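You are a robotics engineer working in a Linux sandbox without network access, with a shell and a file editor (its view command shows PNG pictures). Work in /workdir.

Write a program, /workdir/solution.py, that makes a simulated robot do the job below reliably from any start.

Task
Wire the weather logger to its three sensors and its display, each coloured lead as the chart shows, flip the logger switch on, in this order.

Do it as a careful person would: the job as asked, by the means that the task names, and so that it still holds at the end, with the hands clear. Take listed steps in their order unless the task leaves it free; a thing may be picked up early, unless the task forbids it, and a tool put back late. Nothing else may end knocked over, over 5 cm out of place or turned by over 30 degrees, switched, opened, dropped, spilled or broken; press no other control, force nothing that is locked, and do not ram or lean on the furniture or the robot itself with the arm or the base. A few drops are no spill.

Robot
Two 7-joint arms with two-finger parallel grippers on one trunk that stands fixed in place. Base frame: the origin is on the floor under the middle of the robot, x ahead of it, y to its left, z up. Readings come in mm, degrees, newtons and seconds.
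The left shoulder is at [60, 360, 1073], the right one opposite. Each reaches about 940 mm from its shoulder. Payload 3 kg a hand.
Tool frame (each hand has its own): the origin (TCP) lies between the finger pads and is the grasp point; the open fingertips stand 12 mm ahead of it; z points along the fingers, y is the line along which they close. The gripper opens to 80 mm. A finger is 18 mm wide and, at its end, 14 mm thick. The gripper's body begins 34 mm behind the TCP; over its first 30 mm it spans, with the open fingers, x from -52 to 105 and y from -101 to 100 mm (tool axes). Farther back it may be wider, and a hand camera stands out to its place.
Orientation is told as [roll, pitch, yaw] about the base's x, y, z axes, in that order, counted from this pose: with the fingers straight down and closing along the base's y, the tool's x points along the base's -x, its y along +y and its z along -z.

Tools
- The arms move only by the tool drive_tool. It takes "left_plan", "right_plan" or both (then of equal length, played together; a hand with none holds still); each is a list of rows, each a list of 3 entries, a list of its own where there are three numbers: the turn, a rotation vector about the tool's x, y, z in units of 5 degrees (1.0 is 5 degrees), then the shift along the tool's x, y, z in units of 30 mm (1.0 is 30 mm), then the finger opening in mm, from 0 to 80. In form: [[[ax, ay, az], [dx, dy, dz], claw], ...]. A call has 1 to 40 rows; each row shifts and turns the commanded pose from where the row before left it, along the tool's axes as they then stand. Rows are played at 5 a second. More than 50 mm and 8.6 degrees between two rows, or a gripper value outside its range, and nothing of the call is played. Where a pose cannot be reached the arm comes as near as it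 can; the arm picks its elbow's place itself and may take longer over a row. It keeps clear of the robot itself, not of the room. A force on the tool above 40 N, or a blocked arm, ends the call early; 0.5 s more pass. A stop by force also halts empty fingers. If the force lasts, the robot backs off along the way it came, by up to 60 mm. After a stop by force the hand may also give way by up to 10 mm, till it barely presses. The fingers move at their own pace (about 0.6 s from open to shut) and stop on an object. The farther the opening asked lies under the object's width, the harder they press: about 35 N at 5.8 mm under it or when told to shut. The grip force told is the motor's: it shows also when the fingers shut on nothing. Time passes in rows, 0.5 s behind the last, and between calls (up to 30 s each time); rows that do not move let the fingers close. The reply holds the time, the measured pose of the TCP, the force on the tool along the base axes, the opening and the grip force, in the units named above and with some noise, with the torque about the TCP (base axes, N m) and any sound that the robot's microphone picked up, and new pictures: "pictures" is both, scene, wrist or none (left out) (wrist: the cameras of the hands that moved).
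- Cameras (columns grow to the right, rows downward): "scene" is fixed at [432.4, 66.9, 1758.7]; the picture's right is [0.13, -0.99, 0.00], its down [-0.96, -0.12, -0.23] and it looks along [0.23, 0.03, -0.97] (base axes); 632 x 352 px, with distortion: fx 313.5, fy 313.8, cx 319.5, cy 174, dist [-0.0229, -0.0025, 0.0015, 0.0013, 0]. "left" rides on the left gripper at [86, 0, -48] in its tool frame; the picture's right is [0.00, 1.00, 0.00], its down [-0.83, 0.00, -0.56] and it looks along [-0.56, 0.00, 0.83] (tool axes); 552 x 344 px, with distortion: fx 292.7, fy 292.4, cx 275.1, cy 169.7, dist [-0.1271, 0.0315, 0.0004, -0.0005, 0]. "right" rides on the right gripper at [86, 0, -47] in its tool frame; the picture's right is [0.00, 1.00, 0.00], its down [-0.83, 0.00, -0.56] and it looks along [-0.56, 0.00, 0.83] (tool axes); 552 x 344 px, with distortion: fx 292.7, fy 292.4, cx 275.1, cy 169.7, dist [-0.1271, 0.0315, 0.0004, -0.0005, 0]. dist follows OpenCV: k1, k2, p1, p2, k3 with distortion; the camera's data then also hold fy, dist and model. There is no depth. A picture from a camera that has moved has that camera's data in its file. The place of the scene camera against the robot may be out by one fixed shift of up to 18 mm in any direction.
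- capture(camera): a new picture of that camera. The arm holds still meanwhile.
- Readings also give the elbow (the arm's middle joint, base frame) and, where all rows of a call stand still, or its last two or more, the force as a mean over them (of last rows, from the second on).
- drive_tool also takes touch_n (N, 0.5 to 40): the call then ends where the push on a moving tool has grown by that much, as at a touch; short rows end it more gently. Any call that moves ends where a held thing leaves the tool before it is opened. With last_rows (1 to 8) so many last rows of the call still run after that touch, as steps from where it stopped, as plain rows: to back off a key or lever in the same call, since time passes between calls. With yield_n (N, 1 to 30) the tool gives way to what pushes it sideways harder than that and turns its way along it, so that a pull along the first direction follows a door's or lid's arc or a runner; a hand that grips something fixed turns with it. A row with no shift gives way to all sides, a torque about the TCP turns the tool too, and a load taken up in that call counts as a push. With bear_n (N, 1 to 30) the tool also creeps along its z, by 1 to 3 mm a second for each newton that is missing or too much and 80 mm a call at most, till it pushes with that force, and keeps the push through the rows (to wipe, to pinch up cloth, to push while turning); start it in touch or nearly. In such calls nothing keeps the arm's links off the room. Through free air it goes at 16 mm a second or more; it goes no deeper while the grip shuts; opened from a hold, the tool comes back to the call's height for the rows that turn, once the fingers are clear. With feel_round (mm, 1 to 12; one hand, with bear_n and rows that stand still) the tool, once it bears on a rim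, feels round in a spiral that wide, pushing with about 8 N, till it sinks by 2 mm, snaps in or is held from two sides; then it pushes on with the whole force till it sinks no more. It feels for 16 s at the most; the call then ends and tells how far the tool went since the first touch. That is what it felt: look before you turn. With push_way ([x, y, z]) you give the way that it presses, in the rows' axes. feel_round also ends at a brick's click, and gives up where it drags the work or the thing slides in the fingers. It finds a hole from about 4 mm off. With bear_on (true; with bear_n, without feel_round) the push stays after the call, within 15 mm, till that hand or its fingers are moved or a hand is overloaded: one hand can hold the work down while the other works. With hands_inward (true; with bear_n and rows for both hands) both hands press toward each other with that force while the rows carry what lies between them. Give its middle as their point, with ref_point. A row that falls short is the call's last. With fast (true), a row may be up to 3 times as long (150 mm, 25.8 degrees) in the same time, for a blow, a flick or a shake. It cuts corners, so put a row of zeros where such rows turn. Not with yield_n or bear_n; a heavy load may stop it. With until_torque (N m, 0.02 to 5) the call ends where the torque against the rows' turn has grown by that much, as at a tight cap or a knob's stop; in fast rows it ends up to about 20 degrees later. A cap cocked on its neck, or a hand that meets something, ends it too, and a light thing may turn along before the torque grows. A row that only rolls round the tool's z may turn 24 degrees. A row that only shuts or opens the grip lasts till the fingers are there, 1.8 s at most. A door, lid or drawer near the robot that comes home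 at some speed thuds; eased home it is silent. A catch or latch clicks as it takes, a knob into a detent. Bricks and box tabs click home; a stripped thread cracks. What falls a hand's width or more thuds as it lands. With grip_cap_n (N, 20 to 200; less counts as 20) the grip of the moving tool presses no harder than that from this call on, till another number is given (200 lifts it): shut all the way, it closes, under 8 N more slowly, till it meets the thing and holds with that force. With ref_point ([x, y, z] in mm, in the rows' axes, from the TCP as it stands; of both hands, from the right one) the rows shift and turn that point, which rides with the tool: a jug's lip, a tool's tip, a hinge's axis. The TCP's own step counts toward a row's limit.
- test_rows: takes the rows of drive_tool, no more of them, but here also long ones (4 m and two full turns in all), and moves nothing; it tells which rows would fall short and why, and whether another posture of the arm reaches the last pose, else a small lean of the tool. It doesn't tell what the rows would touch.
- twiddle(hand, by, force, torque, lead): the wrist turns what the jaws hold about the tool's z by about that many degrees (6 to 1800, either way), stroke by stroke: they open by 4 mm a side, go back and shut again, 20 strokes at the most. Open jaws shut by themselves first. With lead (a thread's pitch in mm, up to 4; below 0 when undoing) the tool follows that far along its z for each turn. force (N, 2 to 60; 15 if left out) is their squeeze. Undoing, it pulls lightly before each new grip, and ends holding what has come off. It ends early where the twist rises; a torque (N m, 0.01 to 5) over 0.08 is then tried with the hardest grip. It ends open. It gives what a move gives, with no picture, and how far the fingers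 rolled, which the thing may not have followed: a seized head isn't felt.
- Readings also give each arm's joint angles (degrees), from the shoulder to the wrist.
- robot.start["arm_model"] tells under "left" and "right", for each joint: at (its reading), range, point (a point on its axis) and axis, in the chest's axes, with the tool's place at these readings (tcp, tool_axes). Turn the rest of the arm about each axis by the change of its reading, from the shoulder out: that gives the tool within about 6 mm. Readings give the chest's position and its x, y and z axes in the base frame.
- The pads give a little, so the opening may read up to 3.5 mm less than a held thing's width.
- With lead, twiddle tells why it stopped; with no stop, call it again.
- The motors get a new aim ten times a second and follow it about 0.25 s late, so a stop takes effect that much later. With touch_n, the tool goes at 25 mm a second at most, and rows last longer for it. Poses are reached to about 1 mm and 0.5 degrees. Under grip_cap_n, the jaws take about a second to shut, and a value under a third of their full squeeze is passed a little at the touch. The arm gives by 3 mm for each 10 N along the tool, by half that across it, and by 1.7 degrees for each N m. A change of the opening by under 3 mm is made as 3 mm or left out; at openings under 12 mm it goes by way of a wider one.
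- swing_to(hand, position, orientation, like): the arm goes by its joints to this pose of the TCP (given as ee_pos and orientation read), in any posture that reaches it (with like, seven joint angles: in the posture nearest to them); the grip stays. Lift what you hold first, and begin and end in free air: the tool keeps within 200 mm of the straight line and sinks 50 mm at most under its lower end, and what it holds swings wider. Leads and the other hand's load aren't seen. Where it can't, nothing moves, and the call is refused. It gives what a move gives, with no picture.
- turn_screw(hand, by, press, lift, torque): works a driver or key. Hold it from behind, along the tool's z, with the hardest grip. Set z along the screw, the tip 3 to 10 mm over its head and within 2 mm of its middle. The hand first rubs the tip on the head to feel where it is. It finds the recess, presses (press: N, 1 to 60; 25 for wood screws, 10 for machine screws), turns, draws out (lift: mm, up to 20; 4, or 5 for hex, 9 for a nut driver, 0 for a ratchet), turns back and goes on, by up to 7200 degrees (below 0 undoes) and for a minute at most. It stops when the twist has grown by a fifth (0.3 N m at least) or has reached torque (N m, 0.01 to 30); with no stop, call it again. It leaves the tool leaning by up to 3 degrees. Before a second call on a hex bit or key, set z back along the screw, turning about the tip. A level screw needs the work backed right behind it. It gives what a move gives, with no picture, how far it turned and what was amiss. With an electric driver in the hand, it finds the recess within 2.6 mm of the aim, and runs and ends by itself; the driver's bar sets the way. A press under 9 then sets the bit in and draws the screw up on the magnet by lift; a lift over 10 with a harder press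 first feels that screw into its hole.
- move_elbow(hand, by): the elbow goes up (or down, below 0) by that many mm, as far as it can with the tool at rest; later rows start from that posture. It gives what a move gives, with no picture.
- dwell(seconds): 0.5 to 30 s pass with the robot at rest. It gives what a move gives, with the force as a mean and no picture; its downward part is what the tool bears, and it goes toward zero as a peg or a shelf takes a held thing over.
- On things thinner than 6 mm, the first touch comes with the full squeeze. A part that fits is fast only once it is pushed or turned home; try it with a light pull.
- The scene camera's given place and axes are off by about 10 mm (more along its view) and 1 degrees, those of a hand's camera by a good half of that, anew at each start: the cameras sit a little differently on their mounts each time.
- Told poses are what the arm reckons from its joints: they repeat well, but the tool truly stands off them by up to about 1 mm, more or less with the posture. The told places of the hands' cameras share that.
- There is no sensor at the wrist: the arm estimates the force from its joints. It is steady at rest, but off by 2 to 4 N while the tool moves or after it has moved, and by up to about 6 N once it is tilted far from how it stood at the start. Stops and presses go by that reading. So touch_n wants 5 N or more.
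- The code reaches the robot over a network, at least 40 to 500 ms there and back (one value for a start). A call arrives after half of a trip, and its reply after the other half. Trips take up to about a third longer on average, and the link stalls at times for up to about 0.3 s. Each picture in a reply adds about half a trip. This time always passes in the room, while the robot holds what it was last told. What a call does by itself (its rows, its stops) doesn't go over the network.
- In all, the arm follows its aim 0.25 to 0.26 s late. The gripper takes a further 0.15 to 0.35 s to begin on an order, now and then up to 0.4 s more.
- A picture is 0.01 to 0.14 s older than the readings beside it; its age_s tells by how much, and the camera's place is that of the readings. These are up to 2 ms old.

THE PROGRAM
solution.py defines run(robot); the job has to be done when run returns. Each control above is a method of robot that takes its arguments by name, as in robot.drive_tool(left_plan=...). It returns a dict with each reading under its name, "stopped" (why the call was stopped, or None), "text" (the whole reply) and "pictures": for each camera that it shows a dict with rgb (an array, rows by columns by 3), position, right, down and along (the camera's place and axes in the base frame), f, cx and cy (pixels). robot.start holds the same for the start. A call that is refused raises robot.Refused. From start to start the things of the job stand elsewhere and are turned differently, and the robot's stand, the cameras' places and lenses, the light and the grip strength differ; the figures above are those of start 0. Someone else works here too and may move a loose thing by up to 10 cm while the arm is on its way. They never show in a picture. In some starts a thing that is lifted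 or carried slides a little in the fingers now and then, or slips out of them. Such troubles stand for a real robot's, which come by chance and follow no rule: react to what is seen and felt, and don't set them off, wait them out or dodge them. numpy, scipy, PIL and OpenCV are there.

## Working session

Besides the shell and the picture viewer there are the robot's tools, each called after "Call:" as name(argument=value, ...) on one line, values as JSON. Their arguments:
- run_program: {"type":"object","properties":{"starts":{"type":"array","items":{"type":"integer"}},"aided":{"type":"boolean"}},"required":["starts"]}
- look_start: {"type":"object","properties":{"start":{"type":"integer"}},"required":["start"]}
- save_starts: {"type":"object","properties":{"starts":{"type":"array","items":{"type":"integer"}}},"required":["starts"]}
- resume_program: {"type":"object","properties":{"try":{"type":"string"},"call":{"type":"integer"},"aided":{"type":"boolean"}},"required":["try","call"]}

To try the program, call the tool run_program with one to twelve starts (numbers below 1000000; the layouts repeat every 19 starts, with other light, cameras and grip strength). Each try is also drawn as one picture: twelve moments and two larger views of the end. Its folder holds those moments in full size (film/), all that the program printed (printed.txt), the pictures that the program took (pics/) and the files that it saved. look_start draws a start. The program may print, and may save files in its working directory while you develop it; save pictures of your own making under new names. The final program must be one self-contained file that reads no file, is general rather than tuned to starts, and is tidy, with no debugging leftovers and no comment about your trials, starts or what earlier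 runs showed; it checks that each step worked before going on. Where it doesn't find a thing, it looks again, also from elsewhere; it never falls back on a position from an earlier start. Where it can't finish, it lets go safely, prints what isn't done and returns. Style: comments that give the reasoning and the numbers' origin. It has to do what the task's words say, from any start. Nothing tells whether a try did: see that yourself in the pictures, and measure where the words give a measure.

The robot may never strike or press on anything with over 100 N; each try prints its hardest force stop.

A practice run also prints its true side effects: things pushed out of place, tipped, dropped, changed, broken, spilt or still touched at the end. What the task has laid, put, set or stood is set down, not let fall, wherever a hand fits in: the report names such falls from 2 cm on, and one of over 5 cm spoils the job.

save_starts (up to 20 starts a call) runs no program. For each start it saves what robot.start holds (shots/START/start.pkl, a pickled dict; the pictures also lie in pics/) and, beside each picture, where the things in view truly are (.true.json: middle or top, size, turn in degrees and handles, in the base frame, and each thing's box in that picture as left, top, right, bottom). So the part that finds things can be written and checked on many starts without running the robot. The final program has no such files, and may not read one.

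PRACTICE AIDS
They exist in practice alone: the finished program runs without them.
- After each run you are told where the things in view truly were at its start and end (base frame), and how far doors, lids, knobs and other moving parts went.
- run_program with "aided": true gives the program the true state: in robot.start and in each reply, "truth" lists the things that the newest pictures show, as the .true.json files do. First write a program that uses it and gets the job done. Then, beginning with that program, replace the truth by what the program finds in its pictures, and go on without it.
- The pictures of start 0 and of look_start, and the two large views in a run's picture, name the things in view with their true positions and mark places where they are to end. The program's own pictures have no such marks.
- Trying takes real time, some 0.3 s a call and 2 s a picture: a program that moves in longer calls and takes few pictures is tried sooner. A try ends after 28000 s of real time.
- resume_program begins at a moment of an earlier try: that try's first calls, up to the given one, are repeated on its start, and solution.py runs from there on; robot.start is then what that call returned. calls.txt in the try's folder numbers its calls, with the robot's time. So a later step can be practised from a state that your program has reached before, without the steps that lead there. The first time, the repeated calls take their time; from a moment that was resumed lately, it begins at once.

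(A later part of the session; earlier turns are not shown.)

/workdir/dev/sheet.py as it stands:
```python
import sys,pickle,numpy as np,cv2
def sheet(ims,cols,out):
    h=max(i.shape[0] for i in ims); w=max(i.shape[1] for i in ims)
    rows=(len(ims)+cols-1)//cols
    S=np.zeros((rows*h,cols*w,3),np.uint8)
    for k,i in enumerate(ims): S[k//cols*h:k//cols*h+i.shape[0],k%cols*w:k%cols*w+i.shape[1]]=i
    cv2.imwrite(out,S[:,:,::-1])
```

```bash
cd /workdir
mkdir -p dev/p; cat > dev/p/a_head.py <<'E'
"""Wire the weather logger to its sensors and its display, then switch it on.

1. Find the logger, read the chart, and calibrate both hand cameras on the sockets and pads.
2. Lay the leads out in lanes, clear of the devices and of the loops that wired leads will make.
3. Take each plug, feel it into its socket and push it home: sensors first, then the display.
4. Check all eight plugs, slide the switch to ON and move the hands away.

Units are mm, degrees and newtons. Places are in the bench frame: its origin is on the table under
the middle of the logger's front, x points into the devices, y along their row to the left, z up.
A hand pose is (x, y, z, lean, heading): the hand leans back from the heading that it points along.
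Sizes of the hand, the plugs and the devices were measured in hand-camera pictures.
"""
from collections import namedtuple
from itertools import product

import cv2
import numpy as np
from scipy import ndimage
from scipy.optimize import least_squares
from scipy.spatial.transform import Rotation
from scipy.special import erf

# A plug is a coloured box with a metal nose in front and a tapered boot behind.
# hole is the half width and half height of its socket, or the radius of a round one.
Kind = namedtuple('Kind', 'width height nose hole')
KINDS = {'blue': Kind(14, 12, 13, (6.35, 4.4)), 'yellow': Kind(14, 12, 13, (6.35, 4.4)),
         'red': Kind(12, 12, 14, (1.9,)), 'green': Kind(16, 10, 9, (6.5, 2.65))}
BODY = 26.0
BOOT = 10.0
CORD_RADIUS = 2.0
LEAD_SPAN = 400.0       # between the plug bodies of a lead that lies nearly straight

PORTS_Y = (75.0, 25.0, -25.0, -75.0)            # the logger's sockets, left to right
DEVICES_Y = (232.0, 150.0, -150.0, -232.0)      # wind, rain, temperature, display; refined by sight
SOCKET_Z = 45.0
SOCKET_RIM = 0.95
BOX_TOP = 75.0                                  # height of the logger and of the devices' boxes
KNOB_OFF = np.array([27.0, -42.5, 85.0])        # middle of the switch's knob, a 16 mm cube
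KNOB_TRAVEL = 22.0                              # to the right, where the lid reads ON

OPEN = 80.0
SIDES = {'left': 1, 'right': -1}


class Trouble(Exception):
    """A step did not work; the message says which."""


# ---------------------------------------------------------------- geometry

def transform(axes, origin):
    matrix = np.eye(4)
    matrix[:3, :3], matrix[:3, 3] = axes, origin
    return matrix


def apply(matrix, points):
    return np.asarray(points, float) @ matrix[:3, :3].T + matrix[:3, 3]


def turn(order, angles):
    return Rotation.from_euler(order, angles, degrees=True).as_matrix()


FINGERS_DOWN = np.diag([-1.0, 1.0, -1.0])


def tool_matrix(pose):
    return transform(turn('yz', [-pose[3], pose[4]]) @ FINGERS_DOWN, pose[:3])


def direction(heading):
    return np.array([np.cos(np.radians(heading)), np.sin(np.radians(heading))])


def heading_of(vector):
    return np.degrees(np.arctan2(vector[1], vector[0]))


def wrapped(angle):
    return (angle + 180.0) % 360.0 - 180.0


def shifted(pose, x=0.0, y=0.0, z=0.0):
    return np.asarray(pose, float) + [x, y, z, 0.0, 0.0]


def grid(xs, ys, zs):
    """All combinations as an array of points; an axis with one value is dropped."""
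    return np.stack(np.meshgrid(xs, ys, zs, indexing='ij'), -1).squeeze()


E
cat > dev/p/b_robot.py <<'E'
# ---------------------------------------------------------------- arms and cameras

FAST, CARRY, SLOW = 36.0, 16.0, 4.0     # mm a row, at five rows a second
GUARD_N = 15.0                          # well over the 2 to 4 N by which the force reading wanders


class View:
    """A hand camera's picture, placed by the current calibration."""

    def __init__(self, arm, picture):
        self.arm, self.rgb, self.opening = arm, picture['rgb'], arm.opening
        self.tool_in_base = camera_matrix(picture) @ np.linalg.inv(arm.told_mount)
        self.lens = np.array([[picture['f'], 0, picture['cx']],
                              [0, picture.get('fy', picture['f']), picture['cy']], [0, 0, 1]])
        self.distortion = np.array(picture.get('dist', np.zeros(5)), float)

    @property
    def tool(self):
        return np.linalg.inv(self.arm.rig.frame) @ self.tool_in_base

    @property
    def camera(self):
        return self.tool @ self.arm.mount

    def project(self, points):
        seen = apply(np.linalg.inv(self.camera), points)
        depth = np.maximum(seen[..., 2], 1.0)
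        x, y = np.clip(seen[..., 0] / depth, -3, 3), np.clip(seen[..., 1] / depth, -3, 3)
        k1, k2, p1, p2, k3 = self.distortion
        r2 = x * x + y * y
        radial = 1 + r2 * (k1 + r2 * (k2 + r2 * k3))
        bent = np.stack([x * radial + 2 * p1 * x * y + p2 * (r2 + 2 * x * x),
                         y * radial + 2 * p2 * x * y + p1 * (r2 + 2 * y * y)], -1)
        return bent * np.diag(self.lens)[:2] + self.lens[:2, 2]

    def ray(self, pixel):
        flat = cv2.undistortPoints(np.array([[pixel]], float), self.lens, self.distortion)[0, 0]
        ray = self.camera[:3, :3] @ [*flat, 1.0]
        return ray / np.linalg.norm(ray)

    def sample(self, points, image=None):
        """The picture (or an image made from it) at a grid of points; NaN outside it."""
        image = np.float32(self.rgb if image is None else image)
        return cv2.remap(image, np.float32(self.project(points)), None, cv2.INTER_LINEAR,
                         borderValue=(np.nan,) * 4)


def camera_matrix(picture):
    axes = np.array([picture['right'], picture['down'], picture['along']], float).T
    return transform(Rotation.from_matrix(axes).as_matrix(), picture['position'])


class Arm:
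    """One arm with its hand and camera."""

    def __init__(self, rig, side):
        self.rig, self.side, self.sign = rig, side, SIDES[side]
        self.claw = OPEN
        picture = rig.reply['pictures'].get(side) or self.picture()
        self.told_mount = np.linalg.inv(self.tool) @ camera_matrix(picture)
        self.mount = self.told_mount

    @property
    def tool(self):
        reply = self.rig.reply
        axes = turn('xyz', reply[self.side + '_orientation']) @ FINGERS_DOWN
        return np.linalg.inv(self.rig.frame) @ transform(axes, reply[self.side + '_ee_pos'])

    @property
    def pose(self):
        tool = self.tool
        _, pitch, yaw = Rotation.from_matrix(tool[:3, :3] @ FINGERS_DOWN).as_euler('xyz', degrees=True)
        return np.array([*tool[:3, 3], -pitch, yaw])

    @property
    def opening(self):
        return self.rig.reply[self.side + '_opening']

    @property
    def force(self):
        return self.rig.frame[:3, :3].T @ self.rig.reply[self.side + '_ft_force']

    def picture(self):
        return self.rig.robot.capture(camera=self.side)['pictures'][self.side]

    def look(self):
        return View(self, self.picture())

    def rows(self, poses, pace=FAST):
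        """Rows that lead from where the hand stands through the poses."""
        rows, before = [], self.tool
        for pose in steps([self.pose, *poses], pace):
            after = tool_matrix(pose)
            step = np.linalg.inv(before) @ after
            twist = Rotation.from_matrix(step[:3, :3]).as_rotvec(degrees=True)
            rows.append([(twist / 5).tolist(), (step[:3, 3] / 30).tolist(), self.claw])
            before = after
        return rows

    def still(self, count):
        return [[[0, 0, 0], [0, 0, 0], self.claw]] * count

    def is_at(self, pose):
        off = self.pose - pose
        return np.linalg.norm(off[:3]) < 3.0 and np.abs(off[3:]).max() < 3.0

    def move(self, *poses, pace=FAST, **options):
        """Go through the poses; tells whether the last was reached."""
        self.rig.drive({self: self.rows(poses, pace)}, **options)
        return not self.rig.reply['stopped'] and self.is_at(poses[-1])

    def settle(self, pose, within=0.3):
        """Creep onto a pose: a single move lands up to 1 mm off, and full corrections overshoot."""
        for _ in range(4):
            off = pose - self.pose
            if np.linalg.norm(off[:3]) < within:
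                break
            self.move(self.pose + 0.7 * off)

    def grip(self, opening):
        self.claw = float(opening)
        self.rig.drive({self: self.still(2)})
        return self.opening


def steps(poses, pace):
    """Poses along straight legs, at most pace mm and 7 degrees apart (a row may turn 8.6)."""
    result = []
    for start, end in zip(poses, poses[1:]):
        leg = np.asarray(end, float) - start
        count = int(np.ceil(max(np.linalg.norm(leg[:3]) / pace, np.linalg.norm(leg[3:]) / 7.0, 1)))
        result += [start + leg * (i + 1) / count for i in range(count)]
    return result


class Rig:
    """The robot, its newest readings and the place of the bench frame."""

    def __init__(self, robot):
        self.robot, self.reply, self.frame = robot, robot.start, np.eye(4)
        self.arms = self.left, self.right = Arm(self, 'left'), Arm(self, 'right')

    def drive(self, plans, **options):
        """Play the arms' rows together, 40 to a call, and a still row for the arms to come to rest."""
        length = max(map(len, plans.values())) + 1
        plans = {arm.side + '_plan': rows + arm.still(length - len(rows)) for arm, rows in plans.items()}
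        for first in range(0, length, 40):
            part = {name: rows[first:first + 40] for name, rows in plans.items()}
            self.reply = self.robot.drive_tool(**part, **options)
            if self.reply['stopped']:
                break

    def move_both(self, left_pose, right_pose):
        self.drive({self.left: self.left.rows([left_pose]), self.right: self.right.rows([right_pose])})

    def look_both(self, x, y, z, lean, toe_in=0.0, apart=270.0):
        """A picture from each hand. The hands are 205 mm wide, so 270 mm apart they are clear."""
        self.move_both((x, y + apart / 2, z, lean, -toe_in), (x, y - apart / 2, z, lean, toe_in))
        return [arm.look() for arm in self.arms]


E
cat > dev/p/c_colour.py <<'E'
# ---------------------------------------------------------------- colours

# Hue (degrees), its tolerance and the least saturation. The wood has a hue near 30 and stays
# under 0.6 in saturation; the logger's blue is duller than the lead's.
HUES = {'red': (0, 14, 0.5), 'yellow': (48, 11, 0.62), 'green': (135, 35, 0.4), 'blue': (224, 18, 0.42),
        'knob': (23, 11, 0.6), 'logger': (215, 22, 0.25)}


def colour_mask(rgb, name):
    hue, tolerance, saturation = HUES[name]
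    hsv = cv2.cvtColor(np.nan_to_num(np.float32(rgb)) / 255, cv2.COLOR_RGB2HSV)
    return ((np.abs(wrapped(hsv[..., 0] - hue)) < tolerance) & (hsv[..., 1] > saturation)
            & (hsv[..., 1] * hsv[..., 2] > 0.08))


def blobs(mask, least):
    """The connected parts of a mask that have at least so many cells, largest first."""
    labels, _ = ndimage.label(mask, np.ones((3, 3)))
    sizes = np.bincount(labels.ravel())[1:]
    return [labels == i + 1 for i in np.argsort(-sizes) if sizes[i] >= least]


E
cat > dev/p/d_bench.py <<'E'
# ---------------------------------------------------------------- finding and calibrating the bench

# The lower outer corner of a pad's camera-side face in the tool frame; y counts from the pad's inner face.
PAD_CORNER = np.array([9.0, 9.3, 10.0])


def knob_pixel(view):
    """The switch's knob is the orange patch with the logger's blue round it."""
    logger = colour_mask(view.rgb, 'logger')
    for blob in blobs(ndimage.binary_opening(colour_mask(view.rgb, 'knob')), 30)[:12]:
        ring = ndimage.binary_dilation(blob, iterations=8) & ~ndimage.binary_dilation(blob, iterations=2)
        if logger[ring].mean() > 0.35:
            return np.argwhere(blob).mean(0)[::-1]
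    return None


def find_logger(rig):
    """Put the bench frame roughly in place, by the knob as both hands see it from high up."""
    rig.frame = np.eye(4)
    for x, y, lean in ((450, 0, 10), (500, 120, 10), (500, -120, 10), (420, 0, -15), (520, 0, 25)):
        views = rig.look_both(x, y, 1070, lean, apart=340)
        pixels = [knob_pixel(view) for view in views]
        if any(pixel is None for pixel in pixels):
            continue
        across = [np.eye(3) - np.outer(v.ray(p), v.ray(p)) for v, p in zip(views, pixels)]
        eyes = [view.camera[:3, 3] for view in views]
        knob = np.linalg.solve(sum(across), sum(a @ eye for a, eye in zip(across, eyes)))
        if np.linalg.norm(across[0] @ (knob - eyes[0])) < 15:
            rig.frame = transform(np.eye(3), knob - KNOB_OFF)
            return
    raise Trouble('the logger was not found')


def chart_orders(view):
    """The leads' colours from left to right at the devices and at the logger, or None.

    The chart stands behind the devices and shows them as they stand: each coloured line runs
    from a device at the top down to a port of the logger.
    """
    sheet = view.sample(grid([220], np.arange(300, -300, -1.0), np.arange(200, 520.0)))
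    sheet = sheet.transpose(1, 0, 2)        # rows count upward, columns to the right
    masks = {}
    for colour in KINDS:
        parts = blobs(colour_mask(sheet, colour), 120)
        if not parts:
            return None
        masks[colour] = np.any(parts, 0)
    # The logger is drawn in blue too, so the other three lines tell where the lines end.
    heights = [np.flatnonzero(mask.any(1)) for colour, mask in masks.items() if colour != 'blue']
    low, high = int(np.median([h[0] for h in heights])), int(np.median([h[-1] for h in heights]))
    orders = []
    for band in (slice(high - 25, high - 8), slice(low + 20, low + 30)):
        columns = {colour: np.nonzero(mask[band])[1] for colour, mask in masks.items()}
        if any(len(c) < 15 or c.std() > 10 for c in columns.values()):
            return None
        orders.append(sorted(columns, key=lambda colour: np.median(columns[colour])))
    return orders


def read_chart(rig):
    """For each colour, the nominal places of its device's socket and of its port."""
    readings = []
    for x, z, lean in ((-170, 330, 55), (-220, 350, 55), (-130, 360, 52), (-190, 400, 45)):
        for view in rig.look_both(x, 0, z, lean, toe_in=15, apart=290):
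            orders = chart_orders(view)
            if orders and orders in readings:       # two pictures have to agree
                devices, ports = orders
                return {colour: np.array([[0, y, SOCKET_Z], [0, PORTS_Y[ports.index(colour)], SOCKET_Z]])
                        for colour, y in zip(devices, DEVICES_Y)}
            readings.append(orders)
    raise Trouble('the chart could not be read')


def socket_shapes(hole, y, z, blur):
    """A socket's opening and the opening with its rim, as soft masks."""
    def shape(grown):
        if len(hole) == 1:
            return 0.5 + 0.5 * erf((hole[0] + grown - np.hypot(y, z)) / blur)
        return ((1 + erf((hole[0] + grown - np.abs(y)) / blur))
                * (1 + erf((hole[1] + grown - np.abs(z)) / blur)) / 4)
    return shape(0.0), shape(SOCKET_RIM)


def socket_scores(view, place, hole, reach, cell):
    """For a socket at each offset within reach of a place: the share of the patch that it explains."""
    half = np.round((np.array([hole[0], hole[-1]]) + 4.0) / cell).astype(int)
    span = half + int(round(reach / cell))
    patch = view.sample(place + grid([0], *(np.arange(-n, n + 1) * cell for n in span)))
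    y, z = np.meshgrid(*(np.arange(-n, n + 1) * cell for n in half), indexing='ij')
    shapes = [np.ones(y.size)] + [s.ravel() for s in socket_shapes(hole, y, z, 0.7)]
    mean, *kernels = np.float32(np.linalg.qr(np.array(shapes).T)[0].T.reshape(3, *y.shape))

    def match(image, kernel):
        return cv2.matchTemplate(np.float32(image), np.ascontiguousarray(kernel), cv2.TM_CCORR)

    hidden = match(np.isnan(patch[..., 0]), np.ones_like(mean)) > 0.5
    planes = np.nan_to_num(patch - 100).transpose(2, 0, 1)
    explained = sum(match(plane, kernel) ** 2 for plane in planes for kernel in kernels)
    total = sum(match(plane ** 2, np.ones_like(mean)) - match(plane, mean) ** 2 for plane in planes)
    return np.where(hidden, 0.0, explained / (total + 20.0 * y.size))     # 20: plain patches score nothing


def find_socket(view, place, hole, reach):
    """Where on its face the socket near a place shows, or None."""
    cell = 0.2
    scores = socket_scores(view, place, hole, reach, cell)
    best = np.array(np.unravel_index(scores.argmax(), scores.shape))
    if scores.max() < 0.55 or best.min() == 0 or best.max() == len(scores) - 1:
        return None
    return place + [0, *(best - len(scores) // 2) * cell]


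def align_roughly(rig, views, sockets):
    """Shift the bench frame till the row of sockets lies on what the pictures show.

    Gives each picture's own remaining offset, as the cameras are not calibrated yet.
    """
    cell, trials = 0.5, []
    for x in np.arange(-21, 22, 3.0):
        maps = [sum(ndimage.maximum_filter(socket_scores(view, place + [x, 0, 0], hole, 25, cell), 5) ** 2
                    for place, hole in sockets) for view in views]
        offsets = [[0, *(np.array(np.unravel_index(m.argmax(), m.shape)) - len(m) // 2) * cell] for m in maps]
        trials.append((sum(m.max() for m in maps), x, np.array(offsets)))
    _, x, offsets = max(trials, key=lambda trial: trial[0])
    common = np.median(offsets, 0)
    rig.frame = rig.frame @ transform(np.eye(3), common + [x, 0, 0])
    return offsets - common


def pad_corners(view):
    """Pairs of a pad's corner in the tool frame and its pixel: dark against finger and table."""
    cell, pairs = 0.1, []
    offsets = np.arange(-220, 221) * cell
    for side in (1, -1):
        corner = (PAD_CORNER + [0, view.opening / 2, 0]) * [1, side, 1]
        grey = view.sample(apply(view.tool, corner + grid([0], side * offsets, offsets))).mean(-1)
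        grey = np.nan_to_num(grey, nan=np.nanmedian(grey))
        # Steps in brightness across the outer edge and across the lower edge, each averaged
        # over the length of its edge that lies next to the corner.
        outward = np.roll(ndimage.uniform_filter1d(ndimage.gaussian_filter1d(grey, 4, 0, order=1), 90, 1), 55, 1)
        downward = np.roll(ndimage.uniform_filter1d(ndimage.gaussian_filter1d(grey, 4, 1, order=1), 60, 0), 40, 0)
        inside = np.roll(ndimage.uniform_filter(grey, (60, 90)), (40, 55), (0, 1))
        scores = (np.minimum(outward, downward) / (inside + 10))[100:-100, 100:-100]
        i, j = np.add(np.unravel_index(scores.argmax(), scores.shape), 100)
        i, j = i - 6 + outward[i - 6:i + 7, j].argmax(), j - 6 + downward[i, j - 6:j + 7].argmax()
        if scores.max() > 0.02:
            pairs.append((corner, view.project(apply(view.tool, corner + [0, side * offsets[i], offsets[j]]))))
    return pairs


def adjust(rig, sockets, sightings, pads):
    """Fit the bench frame and both cameras' mounts to the sockets and pads seen."""
    frame = rig.frame

    def misfit(values):
        rig.frame = frame @ transform(turn('z', values[3]), values[:3])
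        for arm, change in zip(rig.arms, values[4:].reshape(2, 6)):
            arm.mount = arm.told_mount @ transform(turn('xyz', change[3:]), change[:3])
        errors = [view.project(sockets[i][0]) - pixel for view, i, pixel in sightings]
        errors += [2 * (view.project(apply(view.tool, corner)) - pixel) for view, corner, pixel in pads]
        # The mounts are told to about 6 mm and 0.6 degrees, the sightings good to about 0.4 px.
        return np.concatenate(errors + [0.4 * values[4:] / np.tile([6, 6, 6, 0.6, 0.6, 0.6], 2)])

    fit = least_squares(misfit, np.zeros(16), loss='soft_l1', f_scale=0.7)
    return np.median(np.abs(misfit(fit.x)))


def calibrate(rig, wiring):
    """Place the bench frame and the hand cameras to about half a millimetre."""
    sockets = [(place, KINDS[colour].hole) for colour, places in wiring.items() for place in places]
    views, pads = [], []
    for nudge in (0, 20, -20):
        for x, y, z in ((-150, 0, 160), (-100, 130, 125), (-100, -130, 125)):
            views += rig.look_both(x - abs(nudge), y + nudge, z, 32)
        offsets = align_roughly(rig, views, sockets)
        for x, y in ((-330, 40), (-350, 70)):       # the pads against the bare near part of the table
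            pads += [(view, *pair) for view in rig.look_both(x + nudge, y, 100, -22) for pair in pad_corners(view)]
        error = np.inf
        for reach in (5.0, 2.5):
            found = [(view, i, find_socket(view, place + offset, hole, reach))
                     for view, offset in zip(views, offsets) for i, (place, hole) in enumerate(sockets)]
            sightings = [(view, i, view.project(place)) for view, i, place in found if place is not None]
            if any(sum(view.arm is arm for view, *_ in seen) < least
                   for arm in rig.arms for seen, least in ((sightings, 8), (pads, 3))):
                break
            error, offsets = adjust(rig, sockets, sightings, pads), 0 * offsets
        if error < 0.6:
            return
    raise Trouble('the sockets could not be measured')


E
cat > dev/H.py <<'E'


# ======== dev harness
import pickle as _pk, time as _tm
class _Log:
    def __init__(s, robot):
        s._r = robot; s.start = robot.start; s.Refused = robot.Refused; s.log = [('start', {}, s._slim(robot.start), '')]
    def _slim(s, r):
        r = dict(r); r.pop('arm_model', None); return r
    def __getattr__(s, name):
        def f(**kw):
            import sys
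            fr = sys._getframe(1); st = []
            while fr and fr.f_code.co_name != 'run': st.append(fr.f_code.co_name); fr = fr.f_back
            r = getattr(s._r, name)(**kw); s.log.append((name, kw, s._slim(r), '/'.join(st[::-1]))); return r
        return f
_run = run
def run(robot):
    global LOG
    LOG = _Log(robot); t0 = _tm.time()
    try: _run(LOG)
    finally:
        _pk.dump(LOG.log, open('log.pkl', 'wb'))
E
cat > dev/e6.py <<'E'
def run(robot):
    rig=Rig(robot)
    find_logger(rig); a=rig.frame[:3,3].round(1)
    w=read_chart(rig)
    try: calibrate(rig,w)
    except Trouble as e: print(e)
    print(a,rig.frame[:3,3].round(1),round(heading_of(rig.frame[:2,0]),2),{c:v[:,1].tolist() for c,v in w.items()})
    for arm in rig.arms: arm.claw=0.
    rig.look_both(-250,30,260,-15)
E
cat dev/p/[a-d]_*.py dev/e6.py dev/H.py > solution.py; df -h /workdir | tail -1
```

```text
/dev/vda        252G  1.5G   80G   2% /
```

Call:
run_program(starts=[0,2,4,6,10,11,12,13,16,17], aided=true)

```text
start 0: the program crashed; ended at 12 s after 15 calls; force stops 0; side effects: none; picture: runs/007_start0/film.png
truly, at the start (base frame, mm): blue lead middle [505.0, 144.0, 733.0]; blue plug middle [516.0, 347.0, 736.0], turned -3.0 degrees; blue plug middle [497.0, -60.0, 736.0], turned 178.0 degrees; red lead middle [529.0, 66.0, 733.0]; red plug middle [498.0, 268.0, 736.0], turned 14.0 degrees; red plug middle [549.0, -137.0, 736.0], turned -173.0 degrees; yellow lead middle [598.0, 55.0, 733.0]; yellow plug middle [601.0, 259.0, 736.0], turned -1.0 degrees; yellow plug middle [594.0, -148.0, 736.0], turned 179.0 degrees; green lead middle [654.0, 170.0, 733.0]; green plug middle [679.0, 370.0, 735.0], turned -7.0 degrees; green plug middle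 [629.0, -30.0, 735.0], turned 173.0 degrees; logger switch middle [727.0, 40.0, 815.0], slid to 0.0 (shut 0.0, open 22.0)
truly, at the end (base frame, mm): blue lead middle [505.0, 144.0, 733.0]; red lead middle [529.0, 66.0, 733.0]; yellow lead middle [598.0, 55.0, 733.0]; yellow plug middle [601.0, 259.0, 736.0], turned -1.0 degrees; yellow plug middle [594.0, -148.0, 736.0], turned 179.0 degrees; green lead middle [654.0, 170.0, 733.0]; green plug middle [679.0, 370.0, 735.0], turned -7.0 degrees; green plug middle [629.0, -30.0, 735.0], turned 173.0 degrees; logger switch middle [727.0, 40.0, 815.0], slid to 0.0 (shut 0.0, open 22.0)
truly, parts that move: logger switch slides from 0 (shut) to 22 (open) mm: 0 at the start, 0 to 0 on the way, 0 at the end
Traceback (most recent call last):
  File "solution.py", line 496, in run
    try: _run(LOG)
         ~~~~^^^^^
  File "solution.py", line 470, in run
    w=read_chart(rig)
  File "solution.py", line 346, in read_chart
    raise Trouble('the chart could not be read')
<run_path>.Trouble: the chart could not be read

start 2: the program crashed; ended at 10 s after 15 calls; force stops 0; side effects: none; picture: runs/007_start2/film.png
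truly, at the start (base frame, mm): blue lead middle [446.0, 10.0, 733.0]; blue plug middle [479.0, 211.0, 736.0], turned -9.0 degrees; blue plug middle [413.0, -191.0, 736.0], turned 171.0 degrees; red lead middle [550.0, 119.0, 733.0]; red plug middle [598.0, 318.0, 736.0], turned -18.0 degrees; red plug middle [504.0, -79.0, 736.0], turned 167.0 degrees; yellow lead middle [601.0, 147.0, 733.0]; yellow plug middle [639.0, 346.0, 736.0], turned -10.0 degrees; yellow plug middle [561.0, -51.0, 736.0], turned 173.0 degrees; green lead middle [595.0, 43.0, 734.0]; green plug middle [587.0, 242.0, 735.0], turned -4.0 degrees; green plug middle [585.0, -157.0, 735.0], turned 171.0 degrees; logger switch middle [677.0, -10.0, 815.0], slid to 0.0 (shut 0.0, open 22.0)
truly, at the end (base frame, mm): blue lead middle [446.0, 10.0, 733.0]; blue plug middle [479.0, 211.0, 736.0], turned -9.0 degrees; blue plug middle [413.0, -191.0, 736.0], turned 171.0 degrees; red lead middle [550.0, 119.0, 733.0]; red plug middle [598.0, 318.0, 736.0], turned -18.0 degrees; red plug middle [504.0, -79.0, 736.0], turned 167.0 degrees; yellow lead middle [601.0, 147.0, 733.0]; yellow plug middle [639.0, 346.0, 736.0], turned -10.0 degrees; yellow plug middle [561.0, -51.0, 736.0], turned 173.0 degrees; green lead middle [595.0, 43.0, 734.0]; green plug middle [587.0, 242.0, 735.0], turned -4.0 degrees; green plug middle [585.0, -157.0, 735.0], turned 171.0 degrees; logger switch middle [677.0, -10.0, 815.0], slid to 0.0 (shut 0.0, open 22.0)
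truly, parts that move: logger switch slides from 0 (shut) to 22 (open) mm: 0 at the start, 0 to 0 on the way, 0 at the end
Traceback (most recent call last):
  File "solution.py", line 496, in run
    try: _run(LOG)
         ~~~~^^^^^
  File "solution.py", line 470, in run
    w=read_chart(rig)
  File "solution.py", line 346, in read_chart
    raise Trouble('the chart could not be read')
<run_path>.Trouble: the chart could not be read

start 4: the program ran to its end; ended at 26 s after 27 calls; force stops 0; side effects: none; picture: runs/007_start4/film.png
truly, at the start (base frame, mm): blue lead middle [523.0, -38.0, 733.0]; blue plug middle [565.0, 161.0, 736.0], turned -12.0 degrees; blue plug middle [481.0, -237.0, 736.0], turned 168.0 degrees; red lead middle [615.0, -22.0, 733.0]; red plug middle [611.0, 182.0, 736.0], turned 1.0 degrees; red plug middle [618.0, -226.0, 736.0], turned -179.0 degrees; yellow lead middle [667.0, 75.0, 733.0]; yellow plug middle [692.0, 277.0, 736.0], turned -7.0 degrees; yellow plug middle [642.0, -127.0, 736.0], turned 173.0 degrees; green lead middle [688.0, -15.0, 733.0]; green plug middle [690.0, 186.0, 735.0], turned -1.0 degrees; green plug middle [684.0, -217.0, 735.0], turned 179.0 degrees; logger switch middle [777.0, -60.0, 815.0], slid to 0.0 (shut 0.0, open 22.0)
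truly, at the end (base frame, mm): blue lead middle [523.0, -38.0, 733.0]; blue plug middle [565.0, 161.0, 736.0], turned -12.0 degrees; blue plug middle [481.0, -237.0, 736.0], turned 168.0 degrees; red lead middle [615.0, -22.0, 733.0]; red plug middle [611.0, 182.0, 736.0], turned 1.0 degrees; red plug middle [618.0, -226.0, 736.0], turned -179.0 degrees; yellow lead middle [667.0, 75.0, 733.0]; yellow plug middle [692.0, 277.0, 736.0], turned -7.0 degrees; yellow plug middle [642.0, -127.0, 736.0], turned 173.0 degrees; green lead middle [688.0, -15.0, 733.0]; green plug middle [690.0, 186.0, 735.0], turned -1.0 degrees; green plug middle [684.0, -217.0, 735.0], turned 179.0 degrees; logger switch middle [777.0, -60.0, 815.0], slid to 0.0 (shut 0.0, open 22.0)
truly, parts that move: logger switch slides from 0 (shut) to 22 (open) mm: 0 at the start, 0 to 0 on the way, 0 at the end
[752.2 -19.6 723.5] [749.4 -17.5 729.8] 0.09 {'yellow': [232.0, 25.0], 'blue': [150.0, 75.0], 'red': [-150.0, -75.0], 'green': [-232.0, -25.0]}

start 6: the program ran to its end; ended at 29 s after 30 calls; force stops 0; side effects: none; picture: runs/007_start6/film.png
truly, at the start (base frame, mm): blue lead middle [452.0, -60.0, 733.0]; blue plug middle [476.0, 142.0, 736.0], turned -7.0 degrees; blue plug middle [428.0, -262.0, 736.0], turned 173.0 degrees; red lead middle [529.0, -103.0, 733.0]; red plug middle [513.0, 99.0, 736.0], turned 1.0 degrees; red plug middle [542.0, -305.0, 736.0], turned -179.0 degrees; yellow lead middle [569.0, -12.0, 734.0]; yellow plug middle [557.0, 191.0, 736.0], turned -1.0 degrees; yellow plug middle [603.0, -212.0, 736.0], turned -166.0 degrees; green lead middle [587.0, -84.0, 733.0]; green plug middle [588.0, 117.0, 735.0], turned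 0.0 degrees; green plug middle [585.0, -286.0, 735.0], turned 180.0 degrees; logger switch middle [677.0, -110.0, 815.0], slid to 0.0 (shut 0.0, open 22.0)
truly, at the end (base frame, mm): blue lead middle [452.0, -60.0, 733.0]; blue plug middle [476.0, 142.0, 736.0], turned -7.0 degrees; blue plug middle [428.0, -262.0, 736.0], turned 173.0 degrees; red lead middle [529.0, -103.0, 733.0]; red plug middle [513.0, 99.0, 736.0], turned 1.0 degrees; red plug middle [542.0, -305.0, 736.0], turned -179.0 degrees; yellow lead middle [569.0, -12.0, 734.0]; yellow plug middle [557.0, 191.0, 736.0], turned -1.0 degrees; yellow plug middle [603.0, -212.0, 736.0], turned -166.0 degrees; green lead middle [587.0, -84.0, 733.0]; green plug middle [588.0, 117.0, 735.0], turned 0.0 degrees; green plug middle [585.0, -286.0, 735.0], turned 180.0 degrees; logger switch middle [677.0, -110.0, 815.0], slid to 0.0 (shut 0.0, open 22.0)
truly, parts that move: logger switch slides from 0 (shut) to 22 (open) mm: 0 at the start, 0 to 0 on the way, 0 at the end
[639.2 -73.5 732.3] [650.  -67.7 730.6] 0.07 {'yellow': [232.0, 25.0], 'blue': [150.0, 75.0], 'red': [-150.0, -75.0], 'green': [-232.0, -25.0]}

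start 10: the program crashed; ended at 13 s after 15 calls; force stops 0; side effects: none; picture: runs/007_start10/film.png
truly, at the start (base frame, mm): blue lead middle [433.0, 24.0, 733.0]; blue plug middle [428.0, 227.0, 736.0], turned 1.0 degrees; blue plug middle [438.0, -179.0, 736.0], turned -179.0 degrees; red lead middle [514.0, -3.0, 733.0]; red plug middle [525.0, 201.0, 736.0], turned -3.0 degrees; red plug middle [502.0, -206.0, 736.0], turned 177.0 degrees; yellow lead middle [588.0, 56.0, 733.0]; yellow plug middle [570.0, 258.0, 736.0], turned 5.0 degrees; yellow plug middle [606.0, -147.0, 736.0], turned -175.0 degrees; green lead middle [621.0, 136.0, 733.0]; green plug middle [638.0, 336.0, 735.0], turned -7.0 degrees; green plug middle [609.0, -65.0, 735.0], turned 176.0 degrees; logger switch middle [677.0, -10.0, 815.0], slid to 0.0 (shut 0.0, open 22.0)
truly, at the end (base frame, mm): blue lead middle [433.0, 24.0, 733.0]; blue plug middle [428.0, 227.0, 736.0], turned 1.0 degrees; blue plug middle [438.0, -179.0, 736.0], turned -179.0 degrees; red lead middle [514.0, -3.0, 733.0]; red plug middle [525.0, 201.0, 736.0], turned -3.0 degrees; red plug middle [502.0, -206.0, 736.0], turned 177.0 degrees; yellow lead middle [588.0, 56.0, 733.0]; yellow plug middle [570.0, 258.0, 736.0], turned 5.0 degrees; yellow plug middle [606.0, -147.0, 736.0], turned -175.0 degrees; green lead middle [621.0, 136.0, 733.0]; green plug middle [638.0, 336.0, 735.0], turned -7.0 degrees; green plug middle [609.0, -65.0, 735.0], turned 176.0 degrees; logger switch middle [677.0, -10.0, 815.0], slid to 0.0 (shut 0.0, open 22.0)
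truly, parts that move: logger switch slides from 0 (shut) to 22 (open) mm: 0 at the start, 0 to 0 on the way, 0 at the end
Traceback (most recent call last):
  File "solution.py", line 496, in run
    try: _run(LOG)
         ~~~~^^^^^
  File "solution.py", line 470, in run
    w=read_chart(rig)
  File "solution.py", line 346, in read_chart
    raise Trouble('the chart could not be read')
<run_path>.Trouble: the chart could not be read

start 11: the program crashed; ended at 12 s after 15 calls; force stops 0; side effects: none; picture: runs/007_start11/film.png
truly, at the start (base frame, mm): blue lead middle [450.0, 0.0, 733.0]; blue plug middle [437.0, 203.0, 736.0], turned 4.0 degrees; blue plug middle [463.0, -203.0, 736.0], turned -176.0 degrees; red lead middle [515.0, -4.0, 733.0]; red plug middle [493.0, 199.0, 736.0], turned 6.0 degrees; red plug middle [537.0, -207.0, 736.0], turned -174.0 degrees; yellow lead middle [633.0, 130.0, 736.0]; yellow plug middle [640.0, 334.0, 736.0], turned 0.0 degrees; yellow plug middle [635.0, -73.0, 736.0], turned -175.0 degrees; green lead middle [613.0, 33.0, 734.0]; green plug middle [601.0, 232.0, 735.0], turned 1.0 degrees; green plug middle [605.0, -167.0, 735.0], turned 171.0 degrees; logger switch middle [677.0, -10.0, 815.0], slid to 0.0 (shut 0.0, open 22.0)
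truly, at the end (base frame, mm): blue lead middle [450.0, 0.0, 733.0]; blue plug middle [437.0, 203.0, 736.0], turned 4.0 degrees; blue plug middle [463.0, -203.0, 736.0], turned -176.0 degrees; red lead middle [515.0, -4.0, 733.0]; red plug middle [493.0, 199.0, 736.0], turned 6.0 degrees; red plug middle [537.0, -207.0, 736.0], turned -174.0 degrees; yellow lead middle [633.0, 130.0, 736.0]; yellow plug middle [640.0, 334.0, 736.0], turned 0.0 degrees; yellow plug middle [635.0, -73.0, 736.0], turned -175.0 degrees; green lead middle [613.0, 33.0, 734.0]; green plug middle [601.0, 232.0, 735.0], turned 1.0 degrees; green plug middle [605.0, -167.0, 735.0], turned 171.0 degrees; logger switch middle [677.0, -10.0, 815.0], slid to 0.0 (shut 0.0, open 22.0)
truly, parts that move: logger switch slides from 0 (shut) to 22 (open) mm: 0 at the start, 0 to 0 on the way, 0 at the end
Traceback (most recent call last):
  File "solution.py", line 496, in run
    try: _run(LOG)
         ~~~~^^^^^
  File "solution.py", line 470, in run
    w=read_chart(rig)
  File "solution.py", line 346, in read_chart
    raise Trouble('the chart could not be read')
<run_path>.Trouble: the chart could not be read

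start 12: the program ran to its end; ended at 54 s after 42 calls; force stops 0; side effects: none; picture: runs/007_start12/film.png
truly, at the start (base frame, mm): blue lead middle [442.0, 8.0, 733.0]; blue plug middle [425.0, 211.0, 736.0], turned 5.0 degrees; blue plug middle [460.0, -195.0, 736.0], turned -175.0 degrees; red lead middle [567.0, 60.0, 733.0]; red plug middle [517.0, 258.0, 736.0], turned 16.0 degrees; red plug middle [610.0, -139.0, 736.0], turned -166.0 degrees; yellow lead middle [591.0, 97.0, 736.0]; yellow plug middle [576.0, 296.0, 736.0], turned 11.0 degrees; yellow plug middle [565.0, -102.0, 736.0], turned 171.0 degrees; green lead middle [602.0, -10.0, 733.0]; green plug middle [600.0, 191.0, 735.0], turned 0.0 degrees; green plug middle [602.0, -212.0, 735.0], turned -180.0 degrees; logger switch middle [677.0, -10.0, 815.0], slid to 0.0 (shut 0.0, open 22.0)
truly, at the end (base frame, mm): blue lead middle [442.0, 8.0, 733.0]; blue plug middle [425.0, 211.0, 736.0], turned 5.0 degrees; blue plug middle [460.0, -195.0, 736.0], turned -175.0 degrees; red lead middle [567.0, 60.0, 733.0]; red plug middle [517.0, 258.0, 736.0], turned 16.0 degrees; red plug middle [610.0, -139.0, 736.0], turned -166.0 degrees; yellow lead middle [591.0, 97.0, 736.0]; yellow plug middle [576.0, 296.0, 736.0], turned 11.0 degrees; yellow plug middle [565.0, -102.0, 736.0], turned 171.0 degrees; green lead middle [602.0, -10.0, 733.0]; green plug middle [600.0, 191.0, 735.0], turned 0.0 degrees; green plug middle [602.0, -212.0, 735.0], turned -180.0 degrees; logger switch middle [677.0, -10.0, 815.0], slid to 0.0 (shut 0.0, open 22.0)
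truly, parts that move: logger switch slides from 0 (shut) to 22 (open) mm: 0 at the start, 0 to 0 on the way, 0 at the end
[656.2  28.5 722. ] [650.1  31.9 730.1] 0.03 {'yellow': [232.0, 25.0], 'blue': [150.0, 75.0], 'red': [-150.0, -75.0], 'green': [-232.0, -25.0]}

start 13: the program ran to its end; ended at 32 s after 27 calls; force stops 0; side effects: none; picture: runs/007_start13/film.png
truly, at the start (base frame, mm): blue lead middle [433.0, 85.0, 733.0]; blue plug middle [435.0, 289.0, 736.0], turned -1.0 degrees; blue plug middle [431.0, -118.0, 736.0], turned 179.0 degrees; red lead middle [485.0, 8.0, 733.0]; red plug middle [489.0, 212.0, 736.0], turned -1.0 degrees; red plug middle [480.0, -196.0, 736.0], turned 179.0 degrees; yellow lead middle [526.0, 96.0, 733.0]; yellow plug middle [513.0, 299.0, 736.0], turned 3.0 degrees; yellow plug middle [537.0, -107.0, 736.0], turned -177.0 degrees; green lead middle [590.0, 42.0, 733.0]; green plug middle [592.0, 243.0, 735.0], turned 0.0 degrees; green plug middle [588.0, -160.0, 735.0], turned 180.0 degrees; logger switch middle [677.0, -10.0, 815.0], slid to 0.0 (shut 0.0, open 22.0)
truly, at the end (base frame, mm): blue lead middle [433.0, 85.0, 733.0]; blue plug middle [435.0, 289.0, 736.0], turned -1.0 degrees; blue plug middle [431.0, -118.0, 736.0], turned 179.0 degrees; red lead middle [485.0, 8.0, 733.0]; red plug middle [489.0, 212.0, 736.0], turned -1.0 degrees; red plug middle [480.0, -196.0, 736.0], turned 179.0 degrees; yellow lead middle [526.0, 96.0, 733.0]; yellow plug middle [513.0, 299.0, 736.0], turned 3.0 degrees; yellow plug middle [537.0, -107.0, 736.0], turned -177.0 degrees; green lead middle [590.0, 42.0, 733.0]; green plug middle [592.0, 243.0, 735.0], turned 0.0 degrees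; green plug middle [588.0, -160.0, 735.0], turned 180.0 degrees; logger switch middle [677.0, -10.0, 815.0], slid to 0.0 (shut 0.0, open 22.0)
truly, parts that move: logger switch slides from 0 (shut) to 22 (open) mm: 0 at the start, 0 to 0 on the way, 0 at the end
[643.   33.  729.7] [649.8  31.9 729.5] 0.12 {'yellow': [232.0, 25.0], 'blue': [150.0, 75.0], 'red': [-150.0, -75.0], 'green': [-232.0, -25.0]}

start 16: the program crashed; ended at 10 s after 15 calls; force stops 0; side effects: none; picture: runs/007_start16/film.png
truly, at the start (base frame, mm): blue lead middle [457.0, -6.0, 733.0]; blue plug middle [491.0, 195.0, 736.0], turned -10.0 degrees; blue plug middle [423.0, -206.0, 736.0], turned 170.0 degrees; red lead middle [501.0, -102.0, 733.0]; red plug middle [512.0, 102.0, 736.0], turned -3.0 degrees; red plug middle [489.0, -305.0, 736.0], turned 177.0 degrees; yellow lead middle [552.0, -54.0, 733.0]; yellow plug middle [552.0, 149.0, 736.0], turned 0.0 degrees; yellow plug middle [552.0, -257.0, 736.0], turned -180.0 degrees; green lead middle [584.0, -96.0, 733.0]; green plug middle [583.0, 106.0, 735.0], turned 0.0 degrees; green plug middle [585.0, -297.0, 735.0], turned -180.0 degrees; logger switch middle [677.0, -110.0, 815.0], slid to 0.0 (shut 0.0, open 22.0)
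truly, at the end (base frame, mm): blue lead middle [457.0, -6.0, 733.0]; blue plug middle [423.0, -206.0, 736.0], turned 170.0 degrees; red lead middle [501.0, -102.0, 733.0]; yellow lead middle [552.0, -54.0, 733.0]; green lead middle [584.0, -96.0, 733.0]; logger switch middle [677.0, -110.0, 815.0], slid to 0.0 (shut 0.0, open 22.0)
truly, parts that move: logger switch slides from 0 (shut) to 22 (open) mm: 0 at the start, 0 to 0 on the way, 0 at the end
Traceback (most recent call last):
  File "solution.py", line 496, in run
    try: _run(LOG)
         ~~~~^^^^^
  File "solution.py", line 470, in run
    w=read_chart(rig)
  File "solution.py", line 346, in read_chart
    raise Trouble('the chart could not be read')
<run_path>.Trouble: the chart could not be read

start 17: the program crashed; ended at 9 s after 15 calls; force stops 0; side effects: none; picture: runs/007_start17/film.png
truly, at the start (base frame, mm): blue lead middle [448.0, 3.0, 733.0]; blue plug middle [478.0, 204.0, 736.0], turned -8.0 degrees; blue plug middle [418.0, -198.0, 736.0], turned 172.0 degrees; red lead middle [501.0, 26.0, 733.0]; red plug middle [515.0, 229.0, 736.0], turned -4.0 degrees; red plug middle [487.0, -178.0, 736.0], turned 176.0 degrees; yellow lead middle [547.0, 70.0, 733.0]; yellow plug middle [547.0, 273.0, 736.0], turned 0.0 degrees; yellow plug middle [546.0, -134.0, 736.0], turned 180.0 degrees; green lead middle [594.0, 81.0, 733.0]; green plug middle [600.0, 282.0, 735.0], turned -2.0 degrees; green plug middle [587.0, -121.0, 735.0], turned 178.0 degrees; logger switch middle [677.0, -10.0, 815.0], slid to 0.0 (shut 0.0, open 22.0)
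truly, at the end (base frame, mm): blue lead middle [448.0, 3.0, 733.0]; blue plug middle [478.0, 204.0, 736.0], turned -8.0 degrees; blue plug middle [418.0, -198.0, 736.0], turned 172.0 degrees; red lead middle [501.0, 26.0, 733.0]; red plug middle [515.0, 229.0, 736.0], turned -4.0 degrees; red plug middle [487.0, -178.0, 736.0], turned 176.0 degrees; yellow lead middle [547.0, 70.0, 733.0]; yellow plug middle [547.0, 273.0, 736.0], turned 0.0 degrees; yellow plug middle [546.0, -134.0, 736.0], turned 180.0 degrees; green lead middle [594.0, 81.0, 733.0]; green plug middle [600.0, 282.0, 735.0], turned -2.0 degrees; green plug middle [587.0, -121.0, 735.0], turned 178.0 degrees; logger switch middle [677.0, -10.0, 815.0], slid to 0.0 (shut 0.0, open 22.0)
truly, parts that move: logger switch slides from 0 (shut) to 22 (open) mm: 0 at the start, 0 to 0 on the way, 0 at the end
Traceback (most recent call last):
  File "solution.py", line 496, in run
    try: _run(LOG)
         ~~~~^^^^^
  File "solution.py", line 470, in run
    w=read_chart(rig)
  File "solution.py", line 346, in read_chart
    raise Trouble('the chart could not be read')
<run_path>.Trouble: the chart could not be read
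```

```bash
cd /workdir; cat > dev/rp.py <<'E'
"""offline helpers: load solution parts + logs"""
import glob,pickle,sys,numpy as np,cv2
from sheet import sheet
exec(''.join(open(f).read() for f in sorted(glob.glob('/workdir/dev/p/*.py'))))
class Fake:
    Refused=Exception
    def __init__(s,log): s.log=log; s.start=log[0][2]; s.i=0
    def __getattr__(s,name):
        def f(**kw):
            s.i+=1
            while s.log[s.i][0]!=name: s.i+=1
            return s.log[s.i][2]
        return f
def load(d): return pickle.load(open(d+'/log.pkl','rb'))
def dirs(*ns): return [d for n in ns for d in sorted(glob.glob(f'/workdir/runs/{n:03d}_*'),key=lambda d:int(d.split('start')[1]))]
def views(log,rig,tag=''):
    out=[]
    for i,(n,kw,r,st) in enumerate(log):
        if 'left_ee_pos' in r: rig.reply=r
        if n=='capture' and tag in st and kw['camera']!='scene':
            v=View(getattr(rig,kw['camera']),r['pictures'][kw['camera']]); v.truth=r.get('truth'); v.i=i; v.st=st; out.append(v)
    return out
def true_frame(d):
    import json
    s=int(d.split('start')[1])%19
    sw=[t for t in json.load(open(f'/workdir/shots/{s}/pics/000_scene.true.json'))['things'] if 'switch' in t['name']][0]['centre']
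    return transform(np.eye(3),[sw[0]-27,sw[1]+42.5,730])
def up(v): return np.ascontiguousarray(v.rgb[::-1,::-1])
E
cat > dev/v7.py <<'E'
from rp import *
ims=[]
for d in dirs(7):
    log=load(d); rig=Rig(Fake(log)); find_logger(rig); V=views(log,rig,'read_chart')
    print(d[-8:],[int(chart_orders(v) is not None) for v in V])
    for v in V[:1]:
        s=v.sample(grid([220], np.arange(300, -300, -1.0), np.arange(200, 520.0))).transpose(1,0,2)[::-1]
        m=np.any([colour_mask(s,c) for c in KINDS],0); s=np.nan_to_num(s).astype(np.uint8); s[~m]=s[~m]//2+120
        ims.append(s[:,60:540])
sheet(ims[:6],3,'dev/a.png')
E
python3 dev/v7.py
```

```text
7_start0 [0, 0, 0, 0, 0, 0, 0, 0]
7_start2 [0, 0, 0, 0, 0, 1, 0, 0]
7_start4 [1, 0, 1, 0]
7_start6 [1, 0, 0, 0, 1, 0]
_start10 [0, 0, 0, 0, 0, 0, 0, 0]
_start11 [0, 0, 0, 0, 0, 0, 0, 0]
_start12 [1, 0, 1, 0]
_start13 [1, 0, 1, 0]
_start16 [0, 0, 0, 0, 0, 0, 0, 0]
_start17 [0, 0, 0, 0, 0, 0, 0, 0]
```

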